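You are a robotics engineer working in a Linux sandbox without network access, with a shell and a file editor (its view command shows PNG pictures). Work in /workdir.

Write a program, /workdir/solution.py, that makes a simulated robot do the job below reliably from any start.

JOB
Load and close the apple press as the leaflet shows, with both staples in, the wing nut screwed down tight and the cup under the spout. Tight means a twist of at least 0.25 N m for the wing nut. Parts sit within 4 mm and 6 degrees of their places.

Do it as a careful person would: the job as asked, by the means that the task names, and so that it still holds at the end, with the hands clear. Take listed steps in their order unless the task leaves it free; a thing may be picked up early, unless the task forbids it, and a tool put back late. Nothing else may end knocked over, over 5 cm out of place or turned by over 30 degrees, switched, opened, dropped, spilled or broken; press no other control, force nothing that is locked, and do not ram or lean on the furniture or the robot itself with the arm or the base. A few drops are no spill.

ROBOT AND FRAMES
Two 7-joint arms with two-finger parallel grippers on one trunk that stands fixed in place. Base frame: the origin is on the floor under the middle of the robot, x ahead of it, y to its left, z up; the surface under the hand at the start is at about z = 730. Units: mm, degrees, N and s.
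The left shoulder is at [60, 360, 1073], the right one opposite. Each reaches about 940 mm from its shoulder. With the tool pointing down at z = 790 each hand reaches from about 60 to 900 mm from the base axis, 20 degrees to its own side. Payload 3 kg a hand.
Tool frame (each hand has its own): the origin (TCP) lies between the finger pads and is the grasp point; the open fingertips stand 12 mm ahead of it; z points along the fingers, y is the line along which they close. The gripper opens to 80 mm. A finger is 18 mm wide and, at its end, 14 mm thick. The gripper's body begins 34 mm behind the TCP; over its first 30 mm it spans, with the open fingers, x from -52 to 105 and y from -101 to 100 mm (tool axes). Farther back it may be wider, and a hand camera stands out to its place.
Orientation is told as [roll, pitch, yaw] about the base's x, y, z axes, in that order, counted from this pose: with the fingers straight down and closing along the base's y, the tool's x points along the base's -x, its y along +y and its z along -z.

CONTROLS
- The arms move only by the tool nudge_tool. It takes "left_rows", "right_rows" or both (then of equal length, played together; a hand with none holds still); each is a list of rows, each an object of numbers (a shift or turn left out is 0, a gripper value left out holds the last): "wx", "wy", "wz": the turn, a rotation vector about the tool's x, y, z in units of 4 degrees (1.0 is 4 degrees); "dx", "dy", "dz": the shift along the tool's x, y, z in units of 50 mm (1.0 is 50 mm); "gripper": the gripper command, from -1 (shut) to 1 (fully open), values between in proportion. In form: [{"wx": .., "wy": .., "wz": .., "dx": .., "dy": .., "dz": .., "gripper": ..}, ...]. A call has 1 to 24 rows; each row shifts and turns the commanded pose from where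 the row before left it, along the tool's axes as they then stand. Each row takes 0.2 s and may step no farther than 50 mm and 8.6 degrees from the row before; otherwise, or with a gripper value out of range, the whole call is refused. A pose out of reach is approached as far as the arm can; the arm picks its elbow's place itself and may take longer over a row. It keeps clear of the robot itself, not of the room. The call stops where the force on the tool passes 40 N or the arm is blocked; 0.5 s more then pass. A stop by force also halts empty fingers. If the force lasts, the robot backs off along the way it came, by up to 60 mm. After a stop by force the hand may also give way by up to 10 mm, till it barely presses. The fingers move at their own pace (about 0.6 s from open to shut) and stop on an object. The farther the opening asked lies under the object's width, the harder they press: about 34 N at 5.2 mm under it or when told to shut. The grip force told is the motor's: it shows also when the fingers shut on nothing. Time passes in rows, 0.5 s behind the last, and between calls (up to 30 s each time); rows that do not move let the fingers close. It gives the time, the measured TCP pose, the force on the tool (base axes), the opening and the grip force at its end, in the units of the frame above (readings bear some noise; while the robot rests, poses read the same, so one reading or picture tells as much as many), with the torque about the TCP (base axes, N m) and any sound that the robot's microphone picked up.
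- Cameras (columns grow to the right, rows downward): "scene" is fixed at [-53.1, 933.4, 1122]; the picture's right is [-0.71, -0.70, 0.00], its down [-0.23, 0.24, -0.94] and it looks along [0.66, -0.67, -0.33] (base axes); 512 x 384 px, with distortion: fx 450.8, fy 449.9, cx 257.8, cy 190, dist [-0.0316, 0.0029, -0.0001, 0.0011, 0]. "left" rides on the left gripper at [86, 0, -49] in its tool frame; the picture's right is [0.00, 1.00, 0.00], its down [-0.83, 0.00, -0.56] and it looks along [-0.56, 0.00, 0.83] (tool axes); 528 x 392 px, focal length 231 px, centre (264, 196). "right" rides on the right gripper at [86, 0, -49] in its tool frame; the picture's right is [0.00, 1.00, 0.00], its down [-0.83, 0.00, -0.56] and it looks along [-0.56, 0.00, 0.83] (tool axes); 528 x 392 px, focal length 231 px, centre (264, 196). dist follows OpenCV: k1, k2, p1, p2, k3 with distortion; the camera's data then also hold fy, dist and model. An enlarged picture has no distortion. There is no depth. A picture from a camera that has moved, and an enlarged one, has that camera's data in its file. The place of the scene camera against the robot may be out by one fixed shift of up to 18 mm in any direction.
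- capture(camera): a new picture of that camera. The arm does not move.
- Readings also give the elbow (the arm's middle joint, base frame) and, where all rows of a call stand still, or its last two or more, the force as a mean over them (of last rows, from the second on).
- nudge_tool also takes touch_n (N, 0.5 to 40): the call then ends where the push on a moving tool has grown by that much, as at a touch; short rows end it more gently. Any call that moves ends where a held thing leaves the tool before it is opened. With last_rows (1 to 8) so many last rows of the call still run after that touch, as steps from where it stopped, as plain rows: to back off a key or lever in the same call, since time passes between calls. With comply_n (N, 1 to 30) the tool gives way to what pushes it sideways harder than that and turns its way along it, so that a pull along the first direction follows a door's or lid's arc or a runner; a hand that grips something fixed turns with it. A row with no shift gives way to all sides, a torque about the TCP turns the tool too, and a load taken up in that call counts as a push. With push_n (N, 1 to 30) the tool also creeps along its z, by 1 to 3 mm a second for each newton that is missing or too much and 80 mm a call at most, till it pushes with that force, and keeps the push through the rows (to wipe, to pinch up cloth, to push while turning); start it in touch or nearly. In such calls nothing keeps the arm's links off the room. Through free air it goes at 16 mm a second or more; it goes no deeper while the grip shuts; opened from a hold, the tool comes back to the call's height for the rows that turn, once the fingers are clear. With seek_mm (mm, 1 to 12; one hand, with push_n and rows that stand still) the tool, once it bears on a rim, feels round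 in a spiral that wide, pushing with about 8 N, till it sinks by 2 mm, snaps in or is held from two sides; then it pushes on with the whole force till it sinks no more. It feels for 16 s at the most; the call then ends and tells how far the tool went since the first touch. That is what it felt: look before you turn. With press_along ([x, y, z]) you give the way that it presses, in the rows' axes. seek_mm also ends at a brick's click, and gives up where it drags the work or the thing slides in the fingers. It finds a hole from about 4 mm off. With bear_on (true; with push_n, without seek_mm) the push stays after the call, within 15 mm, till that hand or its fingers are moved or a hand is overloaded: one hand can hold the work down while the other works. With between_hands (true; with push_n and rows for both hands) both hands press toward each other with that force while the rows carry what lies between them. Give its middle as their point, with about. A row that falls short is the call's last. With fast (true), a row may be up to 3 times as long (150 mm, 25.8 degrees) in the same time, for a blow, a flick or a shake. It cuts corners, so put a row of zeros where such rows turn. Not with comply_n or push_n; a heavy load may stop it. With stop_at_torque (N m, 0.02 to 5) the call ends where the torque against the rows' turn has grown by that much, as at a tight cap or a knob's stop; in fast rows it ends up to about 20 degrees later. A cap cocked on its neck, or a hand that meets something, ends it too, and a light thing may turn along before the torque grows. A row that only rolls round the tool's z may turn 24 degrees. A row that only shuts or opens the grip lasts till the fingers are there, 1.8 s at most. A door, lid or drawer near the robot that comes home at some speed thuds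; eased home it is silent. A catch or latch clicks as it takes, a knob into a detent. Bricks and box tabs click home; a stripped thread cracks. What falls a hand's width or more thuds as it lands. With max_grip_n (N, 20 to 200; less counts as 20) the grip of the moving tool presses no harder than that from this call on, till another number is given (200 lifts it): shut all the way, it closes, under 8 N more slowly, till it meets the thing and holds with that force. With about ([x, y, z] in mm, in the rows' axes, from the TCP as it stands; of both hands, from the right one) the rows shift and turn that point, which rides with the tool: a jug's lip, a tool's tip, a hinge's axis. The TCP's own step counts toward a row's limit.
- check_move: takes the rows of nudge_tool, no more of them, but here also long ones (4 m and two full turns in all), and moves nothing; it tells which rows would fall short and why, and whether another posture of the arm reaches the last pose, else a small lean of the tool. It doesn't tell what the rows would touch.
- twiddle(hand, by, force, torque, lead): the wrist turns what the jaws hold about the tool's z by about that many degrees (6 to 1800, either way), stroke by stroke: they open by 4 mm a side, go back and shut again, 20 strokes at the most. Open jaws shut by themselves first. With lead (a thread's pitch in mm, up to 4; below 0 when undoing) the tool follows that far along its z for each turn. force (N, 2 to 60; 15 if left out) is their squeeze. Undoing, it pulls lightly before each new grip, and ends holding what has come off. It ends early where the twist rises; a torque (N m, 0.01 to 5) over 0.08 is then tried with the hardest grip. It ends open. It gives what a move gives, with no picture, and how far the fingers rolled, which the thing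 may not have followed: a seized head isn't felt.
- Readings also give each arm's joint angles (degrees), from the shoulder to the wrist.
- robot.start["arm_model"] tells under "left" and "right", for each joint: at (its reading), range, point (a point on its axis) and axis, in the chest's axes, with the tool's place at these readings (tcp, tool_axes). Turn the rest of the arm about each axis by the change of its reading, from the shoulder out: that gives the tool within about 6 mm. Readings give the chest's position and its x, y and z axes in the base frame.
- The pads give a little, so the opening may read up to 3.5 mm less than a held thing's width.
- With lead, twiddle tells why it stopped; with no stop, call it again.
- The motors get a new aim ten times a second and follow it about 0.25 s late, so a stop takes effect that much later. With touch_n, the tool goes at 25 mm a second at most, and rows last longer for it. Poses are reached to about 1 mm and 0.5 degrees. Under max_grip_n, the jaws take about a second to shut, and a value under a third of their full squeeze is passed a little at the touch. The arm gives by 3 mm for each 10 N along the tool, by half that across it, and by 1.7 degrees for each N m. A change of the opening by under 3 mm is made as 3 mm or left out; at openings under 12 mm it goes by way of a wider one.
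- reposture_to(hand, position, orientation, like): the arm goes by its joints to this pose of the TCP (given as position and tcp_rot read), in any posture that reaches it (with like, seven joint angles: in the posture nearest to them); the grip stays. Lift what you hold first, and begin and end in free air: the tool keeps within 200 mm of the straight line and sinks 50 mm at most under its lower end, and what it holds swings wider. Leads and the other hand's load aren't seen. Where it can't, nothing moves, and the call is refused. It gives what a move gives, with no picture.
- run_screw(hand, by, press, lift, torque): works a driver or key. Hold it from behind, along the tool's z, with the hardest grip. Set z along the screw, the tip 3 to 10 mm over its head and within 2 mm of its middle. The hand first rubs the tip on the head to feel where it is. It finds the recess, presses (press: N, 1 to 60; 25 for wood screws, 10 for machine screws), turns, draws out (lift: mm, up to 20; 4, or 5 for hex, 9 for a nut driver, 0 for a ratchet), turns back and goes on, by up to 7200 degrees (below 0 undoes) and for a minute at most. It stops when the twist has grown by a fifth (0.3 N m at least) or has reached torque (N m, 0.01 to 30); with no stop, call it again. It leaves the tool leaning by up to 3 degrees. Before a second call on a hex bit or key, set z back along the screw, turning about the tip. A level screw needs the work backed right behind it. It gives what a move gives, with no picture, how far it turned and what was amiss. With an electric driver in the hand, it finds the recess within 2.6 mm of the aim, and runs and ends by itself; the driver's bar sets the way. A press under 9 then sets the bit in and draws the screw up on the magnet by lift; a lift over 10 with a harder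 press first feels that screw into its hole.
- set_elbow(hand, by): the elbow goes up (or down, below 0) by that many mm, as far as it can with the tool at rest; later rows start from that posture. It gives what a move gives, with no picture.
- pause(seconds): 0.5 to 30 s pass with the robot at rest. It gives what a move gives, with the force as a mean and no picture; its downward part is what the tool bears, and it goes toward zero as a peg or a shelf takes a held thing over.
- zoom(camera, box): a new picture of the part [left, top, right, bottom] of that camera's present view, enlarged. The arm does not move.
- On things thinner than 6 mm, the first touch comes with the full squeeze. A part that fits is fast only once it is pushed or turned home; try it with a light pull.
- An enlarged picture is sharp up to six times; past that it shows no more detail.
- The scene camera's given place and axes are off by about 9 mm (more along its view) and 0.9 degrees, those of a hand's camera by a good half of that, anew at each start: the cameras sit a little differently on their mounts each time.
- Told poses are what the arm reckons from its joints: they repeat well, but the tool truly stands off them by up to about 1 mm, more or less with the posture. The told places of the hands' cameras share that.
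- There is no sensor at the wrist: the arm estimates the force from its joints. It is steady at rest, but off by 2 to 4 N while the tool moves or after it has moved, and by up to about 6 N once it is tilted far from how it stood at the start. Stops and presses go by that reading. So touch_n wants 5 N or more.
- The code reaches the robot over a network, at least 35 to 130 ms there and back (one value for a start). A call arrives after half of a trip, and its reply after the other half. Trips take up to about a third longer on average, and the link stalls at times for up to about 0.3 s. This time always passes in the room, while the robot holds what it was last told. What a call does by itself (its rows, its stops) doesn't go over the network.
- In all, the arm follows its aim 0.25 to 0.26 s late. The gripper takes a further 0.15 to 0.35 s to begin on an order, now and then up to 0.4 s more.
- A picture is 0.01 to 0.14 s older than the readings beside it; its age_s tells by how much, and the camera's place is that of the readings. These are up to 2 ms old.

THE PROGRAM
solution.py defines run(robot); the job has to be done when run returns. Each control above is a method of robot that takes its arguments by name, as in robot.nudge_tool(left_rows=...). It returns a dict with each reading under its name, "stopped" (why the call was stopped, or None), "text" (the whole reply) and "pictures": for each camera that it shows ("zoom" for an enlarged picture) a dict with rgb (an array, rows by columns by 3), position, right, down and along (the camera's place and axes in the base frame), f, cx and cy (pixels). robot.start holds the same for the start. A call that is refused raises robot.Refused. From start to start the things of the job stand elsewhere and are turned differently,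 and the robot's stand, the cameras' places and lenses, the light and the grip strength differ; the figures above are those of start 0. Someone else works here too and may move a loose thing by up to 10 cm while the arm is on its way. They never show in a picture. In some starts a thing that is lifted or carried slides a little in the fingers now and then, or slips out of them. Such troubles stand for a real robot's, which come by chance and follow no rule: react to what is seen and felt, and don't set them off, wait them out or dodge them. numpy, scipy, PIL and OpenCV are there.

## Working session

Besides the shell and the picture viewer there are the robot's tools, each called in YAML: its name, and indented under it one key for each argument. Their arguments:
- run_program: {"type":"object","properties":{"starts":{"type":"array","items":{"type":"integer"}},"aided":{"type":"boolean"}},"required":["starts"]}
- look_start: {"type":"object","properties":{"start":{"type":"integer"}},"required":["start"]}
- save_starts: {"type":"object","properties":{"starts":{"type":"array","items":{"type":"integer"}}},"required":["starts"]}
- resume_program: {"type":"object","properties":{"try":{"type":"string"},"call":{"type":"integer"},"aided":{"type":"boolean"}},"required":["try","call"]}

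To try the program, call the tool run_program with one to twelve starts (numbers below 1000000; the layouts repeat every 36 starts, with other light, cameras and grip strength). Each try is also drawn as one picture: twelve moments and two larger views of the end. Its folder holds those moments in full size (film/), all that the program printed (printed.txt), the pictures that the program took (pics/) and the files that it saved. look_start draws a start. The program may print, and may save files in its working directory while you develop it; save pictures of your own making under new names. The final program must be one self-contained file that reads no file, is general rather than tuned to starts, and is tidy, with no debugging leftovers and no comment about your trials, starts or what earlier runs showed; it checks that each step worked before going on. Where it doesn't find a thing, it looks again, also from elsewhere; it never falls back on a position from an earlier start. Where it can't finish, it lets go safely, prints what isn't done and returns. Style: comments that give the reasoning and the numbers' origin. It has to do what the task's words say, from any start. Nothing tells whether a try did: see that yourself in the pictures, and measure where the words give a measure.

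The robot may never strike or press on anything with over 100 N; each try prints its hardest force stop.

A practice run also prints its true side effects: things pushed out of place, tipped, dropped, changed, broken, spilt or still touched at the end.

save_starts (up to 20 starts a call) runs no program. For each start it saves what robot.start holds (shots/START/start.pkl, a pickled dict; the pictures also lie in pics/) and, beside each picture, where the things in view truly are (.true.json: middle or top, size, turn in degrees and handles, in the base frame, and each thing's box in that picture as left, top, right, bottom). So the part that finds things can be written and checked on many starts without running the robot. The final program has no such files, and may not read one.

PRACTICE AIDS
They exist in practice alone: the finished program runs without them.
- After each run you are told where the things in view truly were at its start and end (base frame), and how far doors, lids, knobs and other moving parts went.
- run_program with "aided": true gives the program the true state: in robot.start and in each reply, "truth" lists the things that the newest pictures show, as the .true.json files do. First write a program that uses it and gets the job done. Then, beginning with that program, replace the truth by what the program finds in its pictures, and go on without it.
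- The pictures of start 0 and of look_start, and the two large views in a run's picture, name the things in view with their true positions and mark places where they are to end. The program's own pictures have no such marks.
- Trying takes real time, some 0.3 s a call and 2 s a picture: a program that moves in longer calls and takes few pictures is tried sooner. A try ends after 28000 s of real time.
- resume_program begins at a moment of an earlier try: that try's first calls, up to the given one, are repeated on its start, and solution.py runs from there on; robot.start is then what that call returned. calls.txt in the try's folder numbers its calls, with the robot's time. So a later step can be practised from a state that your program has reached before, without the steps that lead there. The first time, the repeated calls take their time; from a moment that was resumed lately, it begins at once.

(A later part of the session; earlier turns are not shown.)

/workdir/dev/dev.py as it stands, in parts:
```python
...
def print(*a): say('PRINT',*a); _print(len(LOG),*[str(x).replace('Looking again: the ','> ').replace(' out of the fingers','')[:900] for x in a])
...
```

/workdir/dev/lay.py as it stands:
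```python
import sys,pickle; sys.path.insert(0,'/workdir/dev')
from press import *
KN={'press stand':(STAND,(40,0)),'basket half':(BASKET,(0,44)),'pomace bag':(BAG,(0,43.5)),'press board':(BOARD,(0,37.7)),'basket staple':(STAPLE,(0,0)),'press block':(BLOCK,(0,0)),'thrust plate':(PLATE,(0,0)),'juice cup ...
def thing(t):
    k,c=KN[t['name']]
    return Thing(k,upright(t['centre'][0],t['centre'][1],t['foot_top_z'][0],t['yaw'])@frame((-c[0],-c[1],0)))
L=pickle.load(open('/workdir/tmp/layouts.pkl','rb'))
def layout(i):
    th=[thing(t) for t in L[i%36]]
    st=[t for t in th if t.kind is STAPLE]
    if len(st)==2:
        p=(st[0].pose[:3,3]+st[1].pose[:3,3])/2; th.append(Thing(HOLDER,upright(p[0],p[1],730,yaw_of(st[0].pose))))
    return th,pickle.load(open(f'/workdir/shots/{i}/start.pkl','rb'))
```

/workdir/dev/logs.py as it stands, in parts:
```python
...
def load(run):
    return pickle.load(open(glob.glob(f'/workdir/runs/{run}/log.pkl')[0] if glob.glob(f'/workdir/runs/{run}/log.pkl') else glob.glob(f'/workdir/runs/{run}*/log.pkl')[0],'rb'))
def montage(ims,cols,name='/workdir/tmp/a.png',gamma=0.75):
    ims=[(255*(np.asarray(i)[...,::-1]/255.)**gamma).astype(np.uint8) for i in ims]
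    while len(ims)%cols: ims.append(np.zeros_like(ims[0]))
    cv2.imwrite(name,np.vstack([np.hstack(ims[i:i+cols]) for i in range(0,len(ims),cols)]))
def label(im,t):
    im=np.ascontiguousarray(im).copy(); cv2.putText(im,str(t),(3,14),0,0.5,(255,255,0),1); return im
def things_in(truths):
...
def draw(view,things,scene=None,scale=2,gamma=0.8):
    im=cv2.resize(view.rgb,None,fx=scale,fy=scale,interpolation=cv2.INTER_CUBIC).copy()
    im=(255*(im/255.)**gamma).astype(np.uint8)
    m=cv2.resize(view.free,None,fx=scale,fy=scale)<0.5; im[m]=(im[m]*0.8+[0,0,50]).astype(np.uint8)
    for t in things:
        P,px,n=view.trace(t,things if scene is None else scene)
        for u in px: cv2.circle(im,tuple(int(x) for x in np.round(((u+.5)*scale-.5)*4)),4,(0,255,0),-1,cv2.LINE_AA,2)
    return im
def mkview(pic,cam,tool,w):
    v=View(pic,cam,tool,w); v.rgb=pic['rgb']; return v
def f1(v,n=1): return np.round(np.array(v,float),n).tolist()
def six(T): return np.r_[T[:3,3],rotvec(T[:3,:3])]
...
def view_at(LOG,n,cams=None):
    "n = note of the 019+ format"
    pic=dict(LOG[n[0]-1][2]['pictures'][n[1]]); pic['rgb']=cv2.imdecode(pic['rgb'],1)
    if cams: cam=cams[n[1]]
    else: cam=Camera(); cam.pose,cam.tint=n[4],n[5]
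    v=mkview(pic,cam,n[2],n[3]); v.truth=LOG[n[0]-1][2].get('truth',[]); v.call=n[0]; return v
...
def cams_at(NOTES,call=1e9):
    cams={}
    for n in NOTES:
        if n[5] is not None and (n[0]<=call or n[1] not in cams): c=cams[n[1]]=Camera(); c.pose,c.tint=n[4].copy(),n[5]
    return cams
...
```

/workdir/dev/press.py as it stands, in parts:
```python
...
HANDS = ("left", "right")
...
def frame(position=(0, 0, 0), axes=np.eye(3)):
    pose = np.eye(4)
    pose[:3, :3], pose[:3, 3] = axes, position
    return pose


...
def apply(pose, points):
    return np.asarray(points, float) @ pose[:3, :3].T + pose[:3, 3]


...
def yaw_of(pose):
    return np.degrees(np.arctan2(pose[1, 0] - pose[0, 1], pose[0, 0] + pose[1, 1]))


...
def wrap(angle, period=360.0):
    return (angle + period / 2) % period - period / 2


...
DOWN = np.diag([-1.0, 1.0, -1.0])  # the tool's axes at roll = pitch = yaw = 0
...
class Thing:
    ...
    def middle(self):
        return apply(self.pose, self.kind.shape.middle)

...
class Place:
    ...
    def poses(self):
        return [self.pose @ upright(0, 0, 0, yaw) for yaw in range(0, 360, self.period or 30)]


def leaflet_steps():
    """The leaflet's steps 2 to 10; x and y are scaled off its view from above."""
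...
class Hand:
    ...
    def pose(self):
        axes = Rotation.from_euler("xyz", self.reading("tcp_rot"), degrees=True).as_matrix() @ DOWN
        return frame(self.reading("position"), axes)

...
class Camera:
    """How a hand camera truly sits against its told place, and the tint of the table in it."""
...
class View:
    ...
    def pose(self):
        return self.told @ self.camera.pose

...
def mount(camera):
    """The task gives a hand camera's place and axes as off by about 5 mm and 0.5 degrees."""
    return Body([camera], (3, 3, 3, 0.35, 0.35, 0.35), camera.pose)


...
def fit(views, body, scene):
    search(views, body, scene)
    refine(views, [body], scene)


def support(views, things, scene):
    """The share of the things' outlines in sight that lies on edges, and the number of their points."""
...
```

```bash
cd /workdir; cat dev/logs.py; cat tmp/mo.py; ls runs/025_start101 runs/025_start101/pics | head -40
```

```text
import sys,pickle,glob; sys.path.insert(0,'/workdir/dev')
from lay import *
def load(run):
    return pickle.load(open(glob.glob(f'/workdir/runs/{run}/log.pkl')[0] if glob.glob(f'/workdir/runs/{run}/log.pkl') else glob.glob(f'/workdir/runs/{run}*/log.pkl')[0],'rb'))
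def montage(ims,cols,name='/workdir/tmp/a.png',gamma=0.75):
    ims=[(255*(np.asarray(i)[...,::-1]/255.)**gamma).astype(np.uint8) for i in ims]
    while len(ims)%cols: ims.append(np.zeros_like(ims[0]))
    cv2.imwrite(name,np.vstack([np.hstack(ims[i:i+cols]) for i in range(0,len(ims),cols)]))
def label(im,t):
    im=np.ascontiguousarray(im).copy(); cv2.putText(im,str(t),(3,14),0,0.5,(255,255,0),1); return im
def things_in(truths):
    th=[]
    for tr in truths:
        for t in tr:
            if t['name'] in KN:
                x=thing(t)
                if not any(y.kind is x.kind and norm(y.middle()-x.middle())<15 for y in th): th.append(x)
    st=[t for t in th if t.kind is STAPLE]
    if len(st)==2:
        p=(st[0].pose[:3,3]+st[1].pose[:3,3])/2; th.append(Thing(HOLDER,upright(p[0],p[1],730,yaw_of(st[0].pose))))
    return th
def survey(LOG,notes):
    ns=[n for n in notes if n[1]=='survey']
    return [(n[2],LOG[n[0]-1][2]['pictures'][n[2]],n[6],n[7]) for n in ns],things_in([LOG[n[0]-1][2]['truth'] for n in ns])
def draw(view,things,scene=None,scale=2,gamma=0.8):
    im=cv2.resize(view.rgb,None,fx=scale,fy=scale,interpolation=cv2.INTER_CUBIC).copy()
    im=(255*(im/255.)**gamma).astype(np.uint8)
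    m=cv2.resize(view.free,None,fx=scale,fy=scale)<0.5; im[m]=(im[m]*0.8+[0,0,50]).astype(np.uint8)
    for t in things:
        P,px,n=view.trace(t,things if scene is None else scene)
        for u in px: cv2.circle(im,tuple(int(x) for x in np.round(((u+.5)*scale-.5)*4)),4,(0,255,0),-1,cv2.LINE_AA,2)
    return im
def mkview(pic,cam,tool,w):
    v=View(pic,cam,tool,w); v.rgb=pic['rgb']; return v
def f1(v,n=1): return np.round(np.array(v,float),n).tolist()
def six(T): return np.r_[T[:3,3],rotvec(T[:3,:3])]
RUNS=['018_start%d'%s for s in (40,41,42,43,44,45,47,48)]
def shots(LOG,notes,cams,tags=None,kinds=None):
    holder=[t for t in survey(LOG,notes)[1] if t.kind is HOLDER]
    for n in notes:
        if (tags is None or n[1] in tags) and (kinds is None or n[3] in kinds):
            r=LOG[n[0]-1][2]; th=[]
            for t in r['truth']:
                if t['name'] in KN:
                    x=thing(t); x.tilt=t['tilt']; x.truth=t; th.append(x)
            for h in holder: h.tilt=0
            yield n,mkview(r['pictures'][n[2]],cams[n[2]],n[6],n[7]),th+holder
def refcams(run):
    d=pickle.load(open('/workdir/tmp/refcams.pkl','rb'))[run]; cams={h:Camera() for h in HANDS}
    for h in HANDS: cams[h].pose=d[h]
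    return cams
KINDS={k.name:k for k in (STAND,LEAFLET,HOLDER,BAG,BASKET,STAPLE,BOARD,BLOCK,PLATE,NUT,CUP)}
def view_at(LOG,n,cams=None):
    "n = note of the 019+ format"
    pic=dict(LOG[n[0]-1][2]['pictures'][n[1]]); pic['rgb']=cv2.imdecode(pic['rgb'],1)
    if cams: cam=cams[n[1]]
    else: cam=Camera(); cam.pose,cam.tint=n[4],n[5]
    v=mkview(pic,cam,n[2],n[3]); v.truth=LOG[n[0]-1][2].get('truth',[]); v.call=n[0]; return v
def scene_at(n):
    th=[]
    for name,pose,placed in n[6]:
        t=Thing(KINDS[name],pose.copy()); t.place=placed or None; th.append(t)
    return th
def cams_at(NOTES,call=1e9):
    cams={}
    for n in NOTES:
        if n[5] is not None and (n[0]<=call or n[1] not in cams): c=cams[n[1]]=Camera(); c.pose,c.tint=n[4].copy(),n[5]
    return cams
def terr(th,truth):
    c=[t for t in truth if t['name'] in KN and KN[t['name']][0] is th.kind]
    if not c: return None
    m=apply(th.pose,(*KN[c[0]['name']][1],th.kind.shape.middle[2])); t=min(c,key=lambda t:norm(t['centre']-m))
    return f1(m-t['centre']),round(tilt_of(th.pose)),t['tilt']
import sys,cv2,glob,numpy as np
# usage: mo.py run cols scale idx...
run=glob.glob(f'/workdir/runs/{sys.argv[1]}*')[0];cols=int(sys.argv[2]);sc=float(sys.argv[3])
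idx=[]
for a in sys.argv[4:]:
    if '-' in a: x,y=a.split('-');idx+=range(int(x),int(y)+1)
    else: idx.append(int(a))
ims=[]
for i in idx:
    for f in sorted(glob.glob(f'{run}/pics/{i:03d}_*.png')):
        im=cv2.resize(cv2.imread(f),(int(528*sc),int(392*sc)),interpolation=cv2.INTER_CUBIC)
        cv2.putText(im,f.split('/')[-1][:-4],(3,14),0,0.5,(0,255,255),1);ims.append(im)
while len(ims)%cols: ims.append(np.zeros_like(ims[0]))
cv2.imwrite('/workdir/tmp/a.png',np.vstack([np.hstack(ims[i:i+cols]) for i in range(0,len(ims),cols)]))
runs/025_start101:
calls.txt
dev.txt
film
film.png
log.pkl
pics
printed.txt
solution.py

runs/025_start101/pics:
000_left.json
000_left.png
000_right.json
000_right.png
000_scene.json
000_scene.png
011_right.json
011_right.png
014_right.json
014_right.png
019_right.json
019_right.png
024_right.json
024_right.png
029_right.json
029_right.png
039_left.json
039_left.png
043_left.json
043_left.png
046_left.json
046_left.png
051_left.json
051_left.png
056_left.json
056_left.png
067_right.json
067_right.png
070_right.json
```

```bash
cd /workdir; export OMP_NUM_THREADS=1 OPENBLAS_NUM_THREADS=1; cat > tmp/c1.py <<'E'
import sys; sys.path.insert(0,'/workdir/dev')
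from logs import *
run=sys.argv[1]
LOG,NOTES,model,MARKS=load(run)
cams=cams_at(NOTES,int(sys.argv[2]))
for h,c in cams.items(): print(h,f1(six(c.pose),2),c.tint)
vs=[view_at(LOG,n,cams) for n in NOTES[:10]]
th=things_in([v.truth for v in vs])
ims=[label(draw(v,th+v.fingers,scene=th,scale=1),v.call) for v in vs[int(sys.argv[3]):int(sys.argv[4])]]
montage(ims,3,gamma=1)
E
python3 tmp/c1.py 025_start101 90 4 10
```

```text
right [2.15, -3.12, 6.06, -0.12, 0.09, 0.28] [0.14763014 0.1848048 ]
left [0.25, 6.72, -3.13, 0.29, -0.06, 0.53] [0.1352928  0.17524773]
```

View /workdir/tmp/a.png

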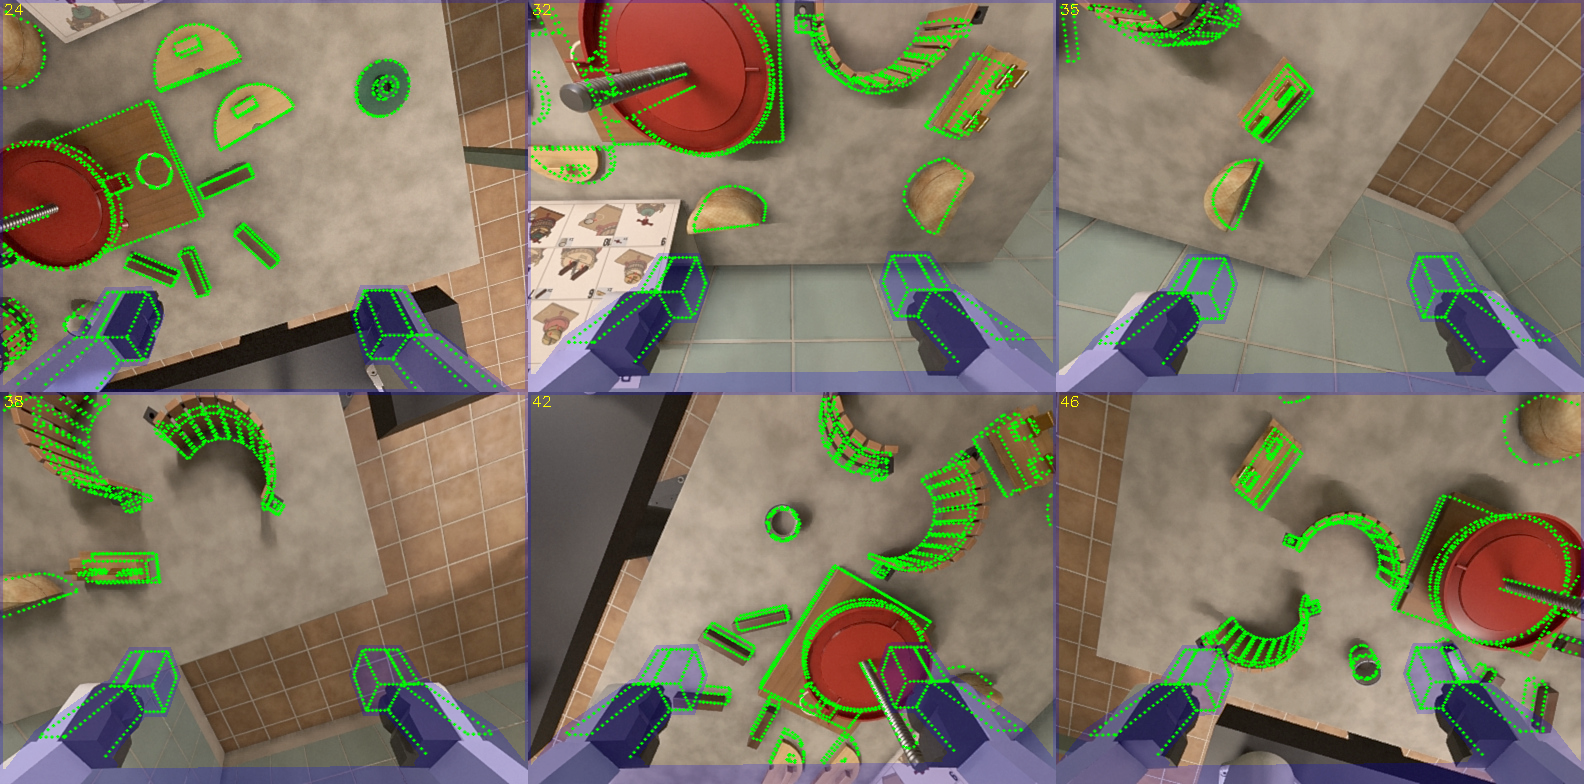

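```bash
cd /workdir; export OMP_NUM_THREADS=1 OPENBLAS_NUM_THREADS=1; cat > tmp/c2.py <<'E'
import sys; sys.path.insert(0,'/workdir/dev')
from logs import *
import os
for run in sys.argv[1:]:
    LOG,NOTES,model,MARKS=load(run)
    cams=cams_at(NOTES,90)
    for h in HANDS:
        cam=Camera(); vs=[view_at(LOG,n,{h:cam}) for n in NOTES[:10] if n[1]==h]
        def sup():
            r=[support([v],v.fingers,[]) for v in vs]; return np.mean([x[0] for x in r])
        cam.pose=cams[h].pose; out=[(round(sup(),2),f1(six(cam.pose)))]
        res=[]
        for z in (-12,-6,0,6,12):
            cam.pose=frame((0,0,z))
            for _ in range(2): fit(vs,mount(cam),[])
            res.append((round(sup(),2),z,f1(six(cam.pose))))
        print(run,h,out[0],'|',max(res),[float(r[0]) for r in res],flush=True)
E
python3 tmp/c2.py 025_start101 025_start107 025_start73 025_start82 025_start94 025_start106 | sed 's/np.float64//g'; ls shots | wc -l; ls shots/0 shots/0/pics
```

```text
025_start101 left ((0.13), [0.3, 6.7, -3.1, 0.3, -0.1, 0.5]) | ((0.4), 12, [1.3, 2.8, 22.2, 0.1, 0.1, -0.0]) [0.15, 0.15, 0.15, 0.4, 0.4]
025_start101 right ((0.42), [2.1, -3.1, 6.1, -0.1, 0.1, 0.3]) | ((0.45), 12, [1.9, -3.2, 5.8, -0.2, 0.3, 0.4]) [0.18, 0.44, 0.45, 0.45, 0.45]
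025_start107 left ((0.56), [1.5, 2.5, -7.0, 0.7, 0.5, 0.0]) | ((0.56), 12, [2.4, 1.5, -6.7, 0.1, 0.1, 0.2]) [0.56, 0.56, 0.56, 0.56, 0.56]
025_start107 right ((0.45), [5.0, -1.1, -3.5, -0.0, -0.9, 0.0]) | ((0.46), 12, [3.4, -1.3, -3.7, -0.1, -0.2, -0.3]) [0.46, 0.46, 0.46, 0.46, 0.46]
025_start73 left ((0.55), [2.3, -0.2, -6.8, -0.2, -0.4, -0.0]) | ((0.56), 12, [1.8, -0.0, -7.2, -0.2, -0.1, -0.0]) [0.56, 0.56, 0.56, 0.56, 0.56]
025_start73 right ((0.46), [-0.4, -1.5, -1.6, 0.1, -0.2, -0.1]) | ((0.47), 12, [-0.7, -2.5, -1.0, -0.6, 0.0, -0.1]) [0.47, 0.47, 0.47, 0.47, 0.47]
025_start82 left ((0.5), [-1.4, -6.9, -8.8, 0.3, -0.4, -0.1]) | ((0.52), 0, [-2.0, -7.4, -9.2, 0.0, -0.1, -0.1]) [0.52, 0.52, 0.52, 0.51, 0.27]
025_start82 right ((0.4), [-2.8, -4.4, 4.7, -0.8, -0.2, 0.0]) | ((0.41), 12, [-2.9, -3.9, 4.0, -0.3, -0.2, -0.1]) [0.21, 0.4, 0.41, 0.41, 0.41]
025_start94 left ((0.45), [0.9, 1.8, -6.7, -0.0, -0.1, -0.1]) | ((0.45), 12, [0.7, 1.5, -6.7, -0.3, -0.1, -0.2]) [0.45, 0.45, 0.45, 0.45, 0.45]
025_start94 right ((0.44), [0.0, 1.0, -7.8, -0.2, -0.4, 0.3]) | ((0.44), 12, [-0.8, 0.9, -7.6, -0.3, 0.0, 0.1]) [0.44, 0.44, 0.44, 0.44, 0.44]
025_start106 left ((0.52), [-3.2, -3.7, -3.8, 0.6, 0.1, -0.1]) | ((0.54), 12, [-2.6, -4.3, -3.6, 0.1, -0.1, 0.0]) [0.54, 0.54, 0.54, 0.54, 0.54]
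025_start106 right ((0.41), [-0.1, 5.7, 2.1, 0.4, 0.1, 0.2]) | ((0.41), 12, [-0.0, 4.8, 2.6, -0.2, 0.1, 0.3]) [0.41, 0.41, 0.41, 0.41, 0.41]
36
shots/0:
pics
start.pkl

shots/0/pics:
000_left.json
000_left.png
000_left.true.json
000_right.json
000_right.png
000_right.true.json
000_scene.json
000_scene.png
000_scene.true.json
```

```bash
cd /workdir; export OMP_NUM_THREADS=1 OPENBLAS_NUM_THREADS=1; cat > tmp/c3.py <<'E'
import sys; sys.path.insert(0,'/workdir/dev')
from logs import *
import os
for s in map(int,sys.argv[1:]):
    st=pickle.load(open(f'/workdir/shots/{s}/start.pkl','rb'))
    for h in HANDS:
        pic=st['pictures'][h]
        tool=frame(st[h+'_position'],Rotation.from_euler('xyz',st[h+'_tcp_rot'],degrees=True).as_matrix()@DOWN)
        cam=Camera(); v=mkview(pic,cam,tool,st[h+'_grip_width']); vs=[v]
        res=[]
        for z in range(-28,29,7):
            cam.pose=frame((0,0,z))
            for _ in range(2): fit(vs,mount(cam),[])
            res.append((round(float(support(vs,v.fingers,[])[0]),2),z,f1(six(cam.pose)),f1((inv(tool)@v.pose)[:3,3])))
        print(s,h,'f',round(pic['f']),'told',f1((inv(tool)@v.told)[:3,3]),max(res),[r[0] for r in res],flush=True)
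E
python3 tmp/c3.py $(seq 0 17) > tmp/o1.txt & python3 tmp/c3.py $(seq 18 35) > tmp/o2.txt; wait; cat tmp/o1.txt tmp/o2.txt | cut -c1-190 | sed 's/, / /g'
```

```text
0 left f 231 told [85.5 -0.3 -48.8] (0.62 14 [-3.7 -1.0 0.3 -0.1 -0.2 -0.2] [86.2 -4.0 -48.1]) [0.23 0.23 0.61 0.62 0.62 0.62 0.62 0.17 0.15]
0 right f 231 told [85.1 -0.6 -48.2] (0.64 -7 [-2.2 0.4 -13.4 -0.2 -0.0 0.1] [92.3 -2.7 -59.6]) [0.64 0.64 0.64 0.64 0.63 0.63 0.26 0.13 0.29]
1 left f 231 told [86.1 0.6 -48.7] (0.67 14 [-2.1 2.2 4.1 -0.2 0.1 0.3] [82.0 -1.5 -46.6]) [0.26 0.23 0.31 0.67 0.67 0.67 0.67 0.21 0.21]
1 right f 231 told [86.7 0.7 -47.7] (0.66 14 [1.9 -1.3 -2.6 -0.1 0.0 -0.0] [89.2 2.6 -49.1]) [0.24 0.3 0.66 0.66 0.66 0.66 0.66 0.18 0.24]
2 left f 231 told [85.7 0.4 -48.4] (0.67 7 [0.4 3.1 -5.7 -0.1 0.1 -0.1] [86.4 0.8 -54.9]) [0.23 0.67 0.67 0.67 0.67 0.67 0.18 0.17 0.28]
2 right f 231 told [85.6 1.0 -47.7] (0.7 14 [-0.9 4.9 2.7 -0.2 -0.0 -0.1] [80.0 0.1 -48.2]) [0.24 0.29 0.42 0.7 0.7 0.7 0.7 0.19 0.28]
3 left f 231 told [85.5 0.4 -48.2] (0.65 14 [-0.2 -3.5 3.7 -0.3 0.0 0.1] [86.4 0.1 -43.1]) [0.25 0.22 0.27 0.65 0.65 0.65 0.65 0.3 0.3]
3 right f 231 told [85.3 0.8 -47.9] (0.66 14 [2.1 -3.4 -0.9 -0.1 -0.0 -0.3] [88.7 2.9 -46.7]) [0.23 0.21 0.65 0.66 0.66 0.65 0.66 0.19 0.22]
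4 left f 231 told [86.4 0.7 -48.5] (0.64 14 [2.5 -1.1 4.2 -0.3 0.1 -0.1] [85.0 3.1 -44.4]) [0.25 0.25 0.32 0.64 0.64 0.64 0.64 0.21 0.23]
4 right f 231 told [86.7 0.6 -47.5] (0.65 7 [2.3 4.5 2.5 -0.3 0.2 0.3] [81.6 2.9 -47.9]) [0.18 0.23 0.63 0.63 0.65 0.65 0.63 0.17 0.22]
5 left f 231 told [85.5 0.3 -48.4] (0.63 7 [-1.3 -2.7 -2.8 -0.3 -0.0 -0.1] [89.3 -1.0 -49.2]) [0.24 0.23 0.62 0.62 0.63 0.63 0.62 0.21 0.23]
5 right f 231 told [85.6 0.4 -48.0] (0.71 7 [3.0 -4.3 -2.7 -0.2 0.1 0.0] [90.7 3.3 -47.9]) [0.23 0.23 0.71 0.71 0.71 0.71 0.7 0.37 0.33]
6 left f 231 told [86.0 -0.3 -48.7] (0.65 7 [-2.1 -3.2 -9.1 -0.2 -0.1 -0.1] [93.7 -2.4 -54.4]) [0.3 0.63 0.65 0.65 0.65 0.65 0.24 0.23 0.23]
6 right f 231 told [82.8 -0.7 -44.5] (0.71 -14 [2.7 -7.1 -18.3 0.1 -0.0 -0.0] [99.0 2.0 -55.6]) [0.71 0.71 0.71 0.7 0.7 0.28 0.24 0.21 0.21]
7 left f 231 told [86.1 -0.1 -48.4] (0.62 7 [-2.9 -5.0 -9.4 -0.1 0.0 0.1] [95.5 -3.1 -53.3]) [0.19 0.61 0.62 0.62 0.62 0.62 0.27 0.21 0.16]
7 right f 231 told [85.4 -0.3 -48.1] (0.71 -7 [5.4 2.8 -10.0 0.0 0.1 -0.1] [88.7 5.1 -58.0]) [0.71 0.71 0.71 0.71 0.7 0.26 0.27 0.27 0.37]
8 left f 231 told [86.4 -0.5 -48.4] (0.63 7 [5.7 7.1 -3.0 -0.4 0.2 0.0] [82.2 5.2 -54.9]) [0.24 0.26 0.62 0.63 0.63 0.63 0.18 0.18 0.33]
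8 right f 231 told [86.1 -1.2 -47.9] (0.71 0 [5.2 1.8 -9.2 -0.2 0.1 -0.2] [89.8 4.0 -56.5]) [0.71 0.71 0.71 0.71 0.71 0.7 0.31 0.39 0.39]
9 left f 231 told [85.5 0.0 -48.3] (0.7 0 [-2.0 1.5 -9.1 -0.4 0.1 0.2] [89.4 -2.0 -56.7]) [0.3 0.69 0.7 0.7 0.7 0.4 0.19 0.21 0.34]
9 right f 231 told [84.6 -0.2 -47.9] (0.7 0 [-1.4 -3.9 -7.0 -0.2 -0.1 -0.1] [91.8 -1.6 -51.5]) [0.22 0.69 0.69 0.7 0.7 0.69 0.24 0.3 0.21]
10 left f 231 told [86.0 -0.3 -48.7] (0.7 14 [4.5 -4.6 4.2 -0.2 -0.0 -0.1] [87.4 4.2 -42.6]) [0.23 0.23 0.3 0.7 0.7 0.7 0.7 0.29 0.29]
10 right f 231 told [85.6 -0.9 -48.2] (0.7 7 [1.2 -2.7 -4.0 -0.1 -0.2 -0.2] [90.1 0.3 -49.9]) [0.3 0.27 0.7 0.7 0.7 0.7 0.39 0.17 0.29]
11 left f 231 told [86.3 0.5 -48.5] (0.69 7 [-4.5 -2.8 3.0 -0.1 -0.0 0.2] [86.9 -4.0 -44.4]) [0.26 0.26 0.31 0.69 0.69 0.69 0.42 0.42 0.35]
11 right f 231 told [86.6 0.8 -47.8] (0.69 7 [-2.2 0.1 -6.0 -0.3 -0.2 -0.3] [89.9 -1.4 -52.8]) [0.31 0.68 0.69 0.69 0.69 0.69 0.68 0.22 0.21]
12 left f 231 told [85.6 0.1 -48.6] (0.64 14 [2.5 4.5 5.1 -0.4 0.0 0.1] [79.0 2.6 -47.0]) [0.19 0.27 0.33 0.63 0.64 0.64 0.64 0.21 0.22]
12 right f 231 told [85.8 0.6 -48.0] (0.66 7 [-2.2 2.6 -3.9 -0.3 0.2 0.4] [85.8 -1.6 -52.7]) [0.3 0.65 0.65 0.66 0.66 0.66 0.65 0.18 0.2]
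13 left f 231 told [85.8 -0.6 -48.3] (0.64 7 [-3.9 -0.2 0.3 -0.4 -0.2 -0.2] [85.8 -4.5 -47.9]) [0.27 0.21 0.3 0.63 0.64 0.64 0.63 0.18 0.21]
13 right f 231 told [85.1 -1.0 -47.5] (0.7 21 [-0.8 5.9 9.6 -0.2 0.1 0.3] [74.8 -1.7 -42.8]) [0.19 0.21 0.34 0.3 0.7 0.7 0.7 0.7 0.22]
14 left f 231 told [85.6 -0.5 -48.6] (0.68 21 [0.2 2.4 5.6 -0.2 0.0 -0.1] [80.5 -0.2 -45.4]) [0.22 0.28 0.24 0.67 0.68 0.68 0.68 0.68 0.21]
14 right f 231 told [85.7 -0.7 -48.5] (0.66 7 [2.8 1.3 -1.6 -0.3 0.2 0.1] [85.5 2.1 -50.5]) [0.24 0.27 0.65 0.66 0.66 0.66 0.22 0.23 0.22]
15 left f 231 told [86.9 0.3 -48.1] (0.66 14 [4.8 5.2 3.2 -0.1 0.2 0.2] [80.8 5.1 -48.4]) [0.24 0.23 0.3 0.3 0.66 0.66 0.66 0.19 0.2]
15 right f 231 told [87.1 -0.1 -47.7] (0.68 -7 [1.3 2.6 -7.5 -0.2 0.1 0.1] [89.2 1.2 -55.3]) [0.66 0.67 0.67 0.68 0.67 0.67 0.27 0.13 0.15]
16 left f 231 told [85.7 -0.3 -48.5] (0.63 7 [0.8 -2.8 -10.1 -0.1 -0.1 -0.2] [93.7 0.5 -55.3]) [0.33 0.63 0.63 0.63 0.62 0.63 0.3 0.22 0.28]
16 right f 231 told [85.6 -0.3 -48.1] (0.7 28 [2.1 4.0 7.9 -0.2 0.0 -0.0] [77.9 1.9 -43.8]) [0.19 0.2 0.25 0.33 0.7 0.7 0.7 0.7 0.7]
17 left f 231 told [86.2 0.2 -48.5] (0.71 7 [0.3 -4.8 -1.0 0.0 0.2 0.5] [90.8 0.6 -46.7]) [0.23 0.21 0.69 0.71 0.71 0.71 0.7 0.38 0.24]
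17 right f 231 told [86.8 0.5 -48.1] (0.66 14 [-1.5 -6.8 5.7 -0.2 0.1 0.3] [89.2 -1.0 -39.6]) [0.26 0.27 0.26 0.4 0.65 0.66 0.66 0.3 0.33]
18 left f 231 told [85.9 -0.5 -48.5] (0.63 14 [-3.6 -4.9 2.7 -0.1 -0.1 -0.1] [88.4 -4.1 -43.4]) [0.17 0.25 0.25 0.63 0.63 0.63 0.63 0.25 0.27]
18 right f 231 told [85.4 -0.7 -48.1] (0.72 7 [-2.0 -5.6 -0.3 -0.1 -0.0 0.2] [90.2 -2.7 -45.2]) [0.23 0.2 0.38 0.72 0.72 0.72 0.71 0.23 0.2]
19 left f 231 told [86.2 0.5 -48.5] (0.73 0 [6.7 2.2 -8.6 -0.2 0.2 0.1] [89.2 7.1 -56.9]) [0.35 0.72 0.72 0.73 0.73 0.72 0.2 0.19 0.37]
19 right f 231 told [86.6 0.5 -48.1] (0.69 14 [-5.0 4.2 0.7 -0.2 -0.1 0.0] [82.8 -4.5 -49.9]) [0.23 0.29 0.68 0.69 0.69 0.69 0.69 0.19 0.17]
20 left f 231 told [86.4 0.0 -48.3] (0.71 7 [2.9 -3.4 -5.7 -0.1 0.3 0.2] [92.4 2.9 -51.1]) [0.3 0.38 0.71 0.71 0.71 0.71 0.42 0.24 0.2]
20 right f 231 told [86.8 -0.0 -47.7] (0.7 14 [-4.5 1.3 4.5 -0.2 -0.0 -0.2] [83.2 -4.6 -44.7]) [0.28 0.29 0.69 0.69 0.7 0.7 0.7 0.21 0.28]
21 left f 231 told [85.5 -0.1 -48.6] (0.67 14 [-2.3 2.8 1.9 -0.1 -0.2 0.0] [82.1 -2.4 -48.6]) [0.31 0.32 0.28 0.67 0.67 0.67 0.67 0.2 0.22]
21 right f 231 told [84.9 -0.1 -48.1] (0.69 7 [-0.2 -4.1 -6.3 -0.2 -0.3 -0.6] [91.9 -0.3 -51.0]) [0.25 0.38 0.69 0.69 0.69 0.69 0.67 0.2 0.21]
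22 left f 231 told [86.3 0.0 -48.3] (0.64 14 [2.9 -0.4 1.1 -0.2 0.1 0.0] [86.0 2.9 -47.2]) [0.2 0.22 0.63 0.64 0.64 0.64 0.64 0.37 0.17]
22 right f 231 told [87.0 -0.2 -47.8] (0.65 14 [1.5 4.1 3.6 -0.3 0.0 -0.1] [81.6 1.3 -47.2]) [0.21 0.26 0.26 0.65 0.65 0.65 0.65 0.15 0.26]
23 left f 231 told [85.8 -0.1 -48.5] (0.65 14 [-4.3 -1.2 7.8 -0.2 0.1 0.2] [82.4 -4.3 -41.4]) [0.25 0.25 0.26 0.64 0.64 0.65 0.65 0.39 0.26]
23 right f 231 told [85.2 -0.2 -47.8] (0.71 7 [3.0 -3.9 -2.4 -0.3 0.0 0.1] [89.7 2.8 -47.6]) [0.29 0.26 0.34 0.71 0.71 0.71 0.23 0.2 0.18]
24 left f 231 told [85.5 -0.5 -48.7] (0.6 7 [-2.6 -0.3 -0.1 -0.1 -0.1 0.1] [85.8 -3.1 -48.6]) [0.23 0.23 0.59 0.6 0.6 0.6 0.59 0.18 0.16]
24 right f 231 told [85.1 -0.6 -47.7] (0.7 0 [7.8 0.7 -10.0 -0.2 0.2 -0.1] [90.1 7.2 -56.3]) [0.35 0.68 0.69 0.69 0.7 0.24 0.25 0.18 0.37]
25 left f 231 told [86.4 0.1 -48.5] (0.7 0 [0.6 0.0 -8.1 -0.2 -0.1 -0.1] [91.0 0.6 -55.2]) [0.26 0.7 0.7 0.7 0.7 0.34 0.31 0.19 0.21]
25 right f 231 told [86.7 -0.1 -48.2] (0.7 0 [3.0 6.3 -3.1 -0.3 0.2 0.3] [83.2 2.9 -54.3]) [0.26 0.27 0.69 0.7 0.7 0.69 0.18 0.18 0.35]
26 left f 231 told [85.9 -0.6 -48.3] (0.63 21 [4.3 -11.2 9.6 0.1 0.1 -0.0] [89.7 3.7 -34.0]) [0.2 0.24 0.25 0.26 0.3 0.27 0.62 0.63 0.22]
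26 right f 231 told [85.2 -0.6 -47.8] (0.71 7 [-3.0 -3.2 -0.8 -0.1 0.1 0.2] [88.2 -3.5 -46.7]) [0.28 0.28 0.71 0.71 0.71 0.71 0.7 0.22 0.3]
27 left f 231 told [85.9 -0.5 -48.7] (0.63 14 [3.8 4.8 -2.5 -0.2 0.3 0.3] [83.3 3.3 -53.5]) [0.24 0.62 0.62 0.62 0.62 0.62 0.63 0.17 0.14]
27 right f 231 told [85.2 -0.5 -47.8] (0.71 7 [-1.9 0.5 -7.5 -0.1 0.0 0.0] [89.0 -2.4 -54.2]) [0.23 0.71 0.71 0.71 0.71 0.71 0.25 0.21 0.18]
28 left f 231 told [86.6 0.4 -48.4] (0.63 14 [1.4 2.4 3.3 -0.2 0.1 0.1] [82.8 1.8 -47.0]) [0.2 0.23 0.63 0.63 0.63 0.63 0.63 0.22 0.21]
28 right f 231 told [86.8 -0.0 -47.6] (0.68 0 [-1.8 3.7 -6.0 -0.2 0.2 0.5] [87.1 -1.8 -54.7]) [0.28 0.67 0.67 0.67 0.68 0.67 0.16 0.23 0.24]
29 left f 231 told [85.6 0.6 -48.6] (0.64 7 [-1.0 -0.2 -1.1 -0.2 -0.1 -0.4] [86.4 -0.4 -49.4]) [0.22 0.24 0.63 0.63 0.63 0.64 0.63 0.22 0.18]
29 right f 231 told [85.5 0.9 -48.2] (0.7 14 [-0.9 -6.3 -4.1 -0.1 -0.1 0.1] [93.0 0.0 -48.0]) [0.25 0.26 0.7 0.7 0.7 0.7 0.7 0.25 0.28]
30 left f 231 told [86.5 0.1 -48.2] (0.67 0 [-0.5 -4.4 -8.3 -0.0 0.4 0.8] [94.8 -0.4 -52.6]) [0.17 0.65 0.67 0.67 0.67 0.37 0.34 0.17 0.28]
30 right f 231 told [86.7 0.3 -47.9] (0.69 14 [0.8 3.8 1.4 -0.5 0.0 0.1] [82.8 1.1 -48.9]) [0.21 0.27 0.31 0.69 0.69 0.69 0.69 0.25 0.26]
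31 left f 231 told [85.9 -0.6 -48.3] (0.59 -7 [2.4 4.3 1.4 0.0 -0.1 -0.4] [81.6 1.8 -49.5]) [0.19 0.25 0.26 0.59 0.58 0.58 0.58 0.16 0.19]
31 right f 231 told [85.7 -0.7 -47.7] (0.71 -14 [3.3 -8.5 -11.3 -0.1 0.1 -0.0] [99.1 2.6 -52.3]) [0.23 0.2 0.71 0.7 0.7 0.7 0.21 0.16 0.18]
32 left f 231 told [86.4 0.0 -48.4] (0.71 14 [-0.8 -3.1 3.6 -0.3 -0.0 -0.2] [87.0 -0.8 -43.7]) [0.24 0.25 0.23 0.71 0.71 0.71 0.71 0.44 0.21]
32 right f 231 told [86.8 0.6 -48.1] (0.69 14 [3.3 2.3 -0.4 -0.3 -0.1 -0.2] [85.1 3.9 -49.7]) [0.27 0.28 0.68 0.68 0.68 0.68 0.69 0.25 0.24]
33 left f 231 told [85.5 0.4 -48.5] (0.71 0 [-0.1 4.4 -8.6 -0.2 0.3 0.7] [86.7 0.3 -58.0]) [0.32 0.69 0.71 0.71 0.71 0.69 0.22 0.19 0.31]
33 right f 231 told [86.1 0.7 -47.8] (0.69 14 [-0.3 -3.0 -2.6 -0.2 0.1 0.2] [90.1 0.4 -48.2]) [0.32 0.27 0.69 0.69 0.69 0.69 0.69 0.21 0.23]
34 left f 231 told [86.4 -0.2 -48.4] (0.69 7 [-5.3 -0.8 2.1 -0.2 -0.2 -0.3] [85.9 -5.5 -46.1]) [0.18 0.2 0.23 0.68 0.69 0.69 0.68 0.33 0.2]
34 right f 231 told [86.7 -0.0 -48.2] (0.69 14 [2.2 4.7 0.7 -0.1 -0.2 -0.6] [82.4 2.1 -50.3]) [0.17 0.34 0.34 0.69 0.69 0.69 0.69 0.68 0.18]
35 left f 231 told [85.4 0.1 -48.6] (0.63 7 [2.4 4.6 -2.8 -0.3 -0.1 -0.3] [83.1 2.5 -53.5]) [0.22 0.31 0.63 0.63 0.63 0.63 0.37 0.19 0.26]
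35 right f 231 told [85.5 0.6 -48.1] (0.67 7 [-5.3 0.0 -0.4 -0.2 0.1 0.5] [85.7 -4.7 -48.4]) [0.23 0.29 0.66 0.66 0.66 0.67 0.27 0.18 0.2]
```

```bash
cd /workdir; export OMP_NUM_THREADS=1 OPENBLAS_NUM_THREADS=1
cat dev/lay.py; ls runs; cat > tmp/acc.py <<'E'
import sys; sys.path.insert(0,'/workdir/dev')
from logs import *
import re
# error of each placing: truth at the 2nd capture after the release
places=[p for s in leaflet_steps() for p in s]
res={}
for run in sys.argv[1:]:
    LOG,NOTES,model,MARKS=load(run)
    lines=open(glob.glob(f'/workdir/runs/{run}*/dev.txt')[0]).read().split('\n')
    kind=None;done=True
    for l in lines:
        m=re.match(r'(\d+) == (.*) rest \d (\w+) lean (\S+)',l)
        if m: kind=m[2]; done=' place ' not in l and 'MEET' not in l; lean=m[4]
        m=re.match(r'(\d+)\s+misfit (.*) ([\d.]+)$',l)
        if m and not done and m[2]==kind:
            done=True; c=int(m[1]); tr=LOG[c-1][2].get('truth')
            if not tr: continue
            st=[thing(t) for t in tr if t['name']=='press stand']
            if not st: continue
            best=[]
            for t in tr:
                if t['name'] in KN and KN[t['name']][0].name==kind:
                    x=thing(t); mid=x.kind.shape.middle
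                    for p in places:
                        if p.kind is x.kind:
                            for q in p.poses():
                                own=inv(st[0].pose@q)@x.pose; d=apply(inv(st[0].pose),x.middle())-apply(q,mid)
                                best.append((norm(d)+abs(wrap(yaw_of(own),p.period or 1e-9))/5,d,wrap(yaw_of(own),p.period or 1e-9)))
            best=[b for b in best if b[0]<15]
            n=[n for n in NOTES if n[0]==c][0]
            # the one nearest the hand
            if best:
                b=max(best,key=lambda b:b[0]); res.setdefault(kind,[]).append(f"{run.split('start')[-1]}/{c}/{lean}:{b[1][0]:.1f},{b[1][1]:.1f},{b[2]:.0f}°~{float(m[3])*2.6:.1f}")
for k,v in res.items(): print(k,' '.join(v))
E
python3 tmp/acc.py $(ls runs | grep -E "^02[2-5]") 2>&1 | tail -12 | grep -E "^(cup|block|thrust|board)|Error" | cut -c1-2600
```

```text
import sys,pickle; sys.path.insert(0,'/workdir/dev')
from press import *
KN={'press stand':(STAND,(40,0)),'basket half':(BASKET,(0,44)),'pomace bag':(BAG,(0,43.5)),'press board':(BOARD,(0,37.7)),'basket staple':(STAPLE,(0,0)),'press block':(BLOCK,(0,0)),'thrust plate':(PLATE,(0,0)),'juice cup':(CUP,(0,0)),'wing nut':(NUT,(0,0)),'staple holder':(HOLDER,(0,0)),'leaflet':(LEAFLET,(0,0))}
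def thing(t):
    k,c=KN[t['name']]
    return Thing(k,upright(t['centre'][0],t['centre'][1],t['foot_top_z'][0],t['yaw'])@frame((-c[0],-c[1],0)))
L=pickle.load(open('/workdir/tmp/layouts.pkl','rb'))
def layout(i):
    th=[thing(t) for t in L[i%36]]
    st=[t for t in th if t.kind is STAPLE]
    if len(st)==2:
        p=(st[0].pose[:3,3]+st[1].pose[:3,3])/2; th.append(Thing(HOLDER,upright(p[0],p[1],730,yaw_of(st[0].pose))))
    return th,pickle.load(open(f'/workdir/shots/{i}/start.pkl','rb'))
002_start1
003_start3
005_start3
006_start3
007_start3
008_start3
009_start3
010_start3
011_start3
012_start3
013_start3
014_start3
015_start3
016_start3
017_start3
018_start40
018_start41
018_start42
018_start43
018_start44
018_start45
018_start47
018_start48
019_start39
019_start41
019_start43
019_start47
020_start3
021_start3
022_start102
022_start105
022_start96
022_start97
023_start3
024_start105
024_start96
025_start101
025_start106
025_start107
025_start73
025_start82
025_start94
IndexError: list index out of range
```

```bash
cd /workdir; export OMP_NUM_THREADS=1 OPENBLAS_NUM_THREADS=1; python3 tmp/acc.py $(ls runs | grep -E "^02[245]") 2>&1 | tail -12 | cut -c1-2200
```

```text
bag 102/73/-25:1.0,-0.4,0°~0.2 102/102/25:-1.3,2.2,0°~1.6 105/249/25:-0.7,1.2,0°~1.8 96/76/-15:0.2,-0.4,0°~0.9 96/311/-15:-0.3,1.5,1°~0.5 97/76/25:-1.3,-0.8,0°~0.4 97/133/25:-2.8,0.2,-1°~1.3 105/104/-25:-1.5,1.9,1°~1.2 105/208/25:-1.5,1.9,1°~0.7 96/73/-15:-0.8,-1.3,0°~0.7 96/175/15:-0.8,-1.3,0°~0.4 106/116/25:-1.3,-0.6,0°~1.1 106/179/25:-1.3,-0.6,0°~0.4 107/118/-15:-1.7,1.2,0°~0.5 107/181/25:-1.7,1.2,0°~1.5 73/78/15:0.8,1.0,1°~0.8 73/135/25:-0.8,-2.0,0°~1.1 82/117/-15:-0.7,-0.5,0°~0.9 82/180/-25:2.2,1.3,-1°~2.0 94/74/25:-0.3,-1.8,0°~0.9 94/132/15:-0.3,-1.8,0°~1.6
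basket half 102/132/52:-0.9,0.3,0°~0.9 102/164/45:-0.9,0.3,0°~1.1 96/340/52:1.2,-0.9,0°~0.5 96/372/45:1.2,-0.9,0°~1.3 97/163/52:-0.2,-0.3,0°~0.4 97/190/45:-2.8,-1.3,-1°~2.1 105/241/52:0.5,0.4,0°~0.9 105/276/45:1.6,3.4,-1°~5.7 105/329/45:1.6,3.4,-1°~0.3 96/209/52:1.2,-0.9,0°~0.4 96/245/45:-1.6,-0.6,-1°~2.3 106/216/52:-0.8,0.8,0°~0.4 106/250/45:-0.8,0.8,0°~0.4 107/218/45:0.8,0.7,-1°~0.4 107/255/45:0.8,0.7,-1°~0.8 73/174/45:-0.2,-0.3,0°~1.2 73/204/45:-1.0,0.2,1°~0.5 82/221/52:-0.7,0.5,0°~0.9 82/253/45:-0.7,0.5,0°~1.5 94/164/45:-0.8,-2.3,0°~1.8 94/230/52:-0.8,-2.3,0°~1.0
staple 102/199/0:0.6,1.2,0°~0.4 102/236/20:0.6,1.2,0°~0.9 96/409/0:0.8,0.0,0°~0.2 96/445/20:2.1,0.0,-1°~0.9 97/225/0:-1.0,0.4,-1°~0.4 97/262/20:1.0,-1.0,-1°~0.4 105/369/0:0.0,2.7,-1°~1.0 105/408/20:1.0,1.7,0°~0.2 96/316/0:0.0,2.7,-1°~0.4 96/355/20:2.0,1.6,-1°~1.8 106/290/0:0.8,-0.0,0°~0.2 106/333/20:1.8,0.0,0°~0.6 107/294/0:-0.0,0.4,-1°~0.3 107/338/20:0.0,1.4,-1°~0.5 73/241/0:0.7,0.7,0°~1.2 73/283/0:0.0,-0.4,0°~0.9 82/291/0:0.2,0.8,-0°~0.6 82/331/0:1.3,-0.1,-0°~0.4 94/268/0:-0.0,-1.6,0°~0.6 94/312/20:-1.0,-1.6,1°~0.6
board 102/269/0:0.3,0.4,0°~0.5 102/303/20:1.0,-0.8,0°~0.7 96/475/0:1.0,0.7,0°~0.3 96/547/35:1.0,0.7,0°~0.5 96/581/20:1.9,-0.7,0°~1.3 97/289/0:-0.4,-1.0,0°~0.3 97/323/0:-1.7,0.4,0°~1.4 105/440/0:0.3,0.7,0°~0.5 105/508/0:-0.3,1.1,0°~0.3 96/428/0:0.7,2.0,0°~0.3 96/521/0:0.7,2.0,0°~1.4 106/369/0:1.0,-0.7,0°~0.5 106/396/0:1.0,-0.7,0°~0.5 106/431/0:1.0,-0.7,0°~0.9 107/369/0:0.6,-1.0,0°~0.3 107/405/0:0.6,-1.0,0°~0.1 73/353/0:-0.3,1.2,0°~0.6 73/393/35:-1.3,0.7,0°~0.3 82/367/0:-0.1,-0.7,0°~0.4 82/434/0:0.8,-0.6,0°~0.2 94/348/0:-0.4,-1.0,0°~0.9 94/401/0:0.4,1.4,-1°~1.7
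block 102/338/45:0.4,-0.3,1°~1.0 102/368/20:0.5,0.7,1°~1.1 102/401/20:0.9,-1.1,0°~0.7 102/461/-20:-0.9,0.8,-1°~2.2 96/612/45:1.0,1.1,0°~0.7 96/642/45:1.0,1.1,0°~0.3 96/677/20:1.0,1.1,0°~0.7 96/751/-20:2.0,-0.1,0°~2.1 96/782/20:2.0,-0.1,0°~1.7 97/356/20:-0.0,0.4,-1°~2.2 97/386/20:-0.0,-1.0,-1°~0.8 97/415/35:0.0,1.4,-1°~1.3 97/477/20:0.0,1.4,-1°~0.2 105/540/20:-0.1,-0.2,0°~1.7 105/576/35:1.0,-0.0,0°~0.8 105/614/20:1.0,-0.0,0°~0.6 105/649/-20:0.1,1.4,-1°~0.7 96/560/20:2.0,0.7,0°~1.0 96/596/45:2.0,0.7,0°~0.6 96/633/20:2.1,1.3,0°~1.1 96/669/20:2.1,1.3,0°~0.2 106/464/45:1.0,-1.1,0°~0.9 106/507/20:0.0,-2.2,-2°~1.1 106/539/20:0.0,-2.2,-2°~1.1 106/573/20:0.0,-2.2,-2°~1.2 107/447/20:-1.0,-0.6,0°~0.8 107/481/45:-1.0,-0.6,0°~0.4 107/517/-20:-1.0,-0.6,0°~1.2 107/552/35:-1.0,-0.6,0°~0.5 73/427/20:-1.4,0.9,0°~1.1 73/457/20:-1.4,0.9,1°~0.9 73/493/20:-1.4,0.9,1°~0.3 73/530/20:-1.4,0.9,1°~0.5 82/465/20:0.7,-1.3,0°~0.5 82/499/20:0.7,-1.3,0°~0.9 82/536/-20:-4.1,0.2,0°~3.8 82/592/-20:0.7,-1.3,0°~1.6 82/632/20:2.5,1.3,0°~1.6 94/443/45:-0.9,4.4,0°~4.9 94/495/20:-1.0,0.0,0°~1.0 94/534/35:-0.0,-1.6,0°~1.2 94/574/20:-0.0,-1.6,0°~0.6 94/607/35:-0.0,-1.6,0°~1.6
thrust plate 102/492/0:-0.2,0.9,-0°~0.7 96/848/0:1.9,-0.0,0°~0.7 97/511/20:-0.0,-0.3,0°~0.2 105/685/35:-0.0,0.4,-0°~0.9 96/699/0:1.0,0.4,0°~0.5 106/605/20:0.9,-0.0,-0°~0.4 107/584/-20:-0.0,-0.3,0°~0.3 73/565/0:-0.8,0.9,0°~0.8 82/664/-20:0.8,-0.1,-0°~0.2 94/640/0:-0.0,-0.3,-0°~0.4
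cup 102/687/-28:-2.6,0.4,0°~0.9 96/1072/-21:0.7,-0.6,-0°~0.7 97/721/-21:-1.4,-0.8,0°~0.5 105/926/-21:-1.3,0.3,0°~0.5 96/933/-21:-0.4,-0.7,-0°~0.2 106/840/-10:-0.3,0.6,-0°~0.3 107/770/-28:-3.4,-0.8,-0°~2.6 73/787/-21:-0.0,1.5,-0°~0.9 82/869/-28:0.2,0.1,0°~1.5 94/859/-21:-0.4,0.1,0°~0.3
```

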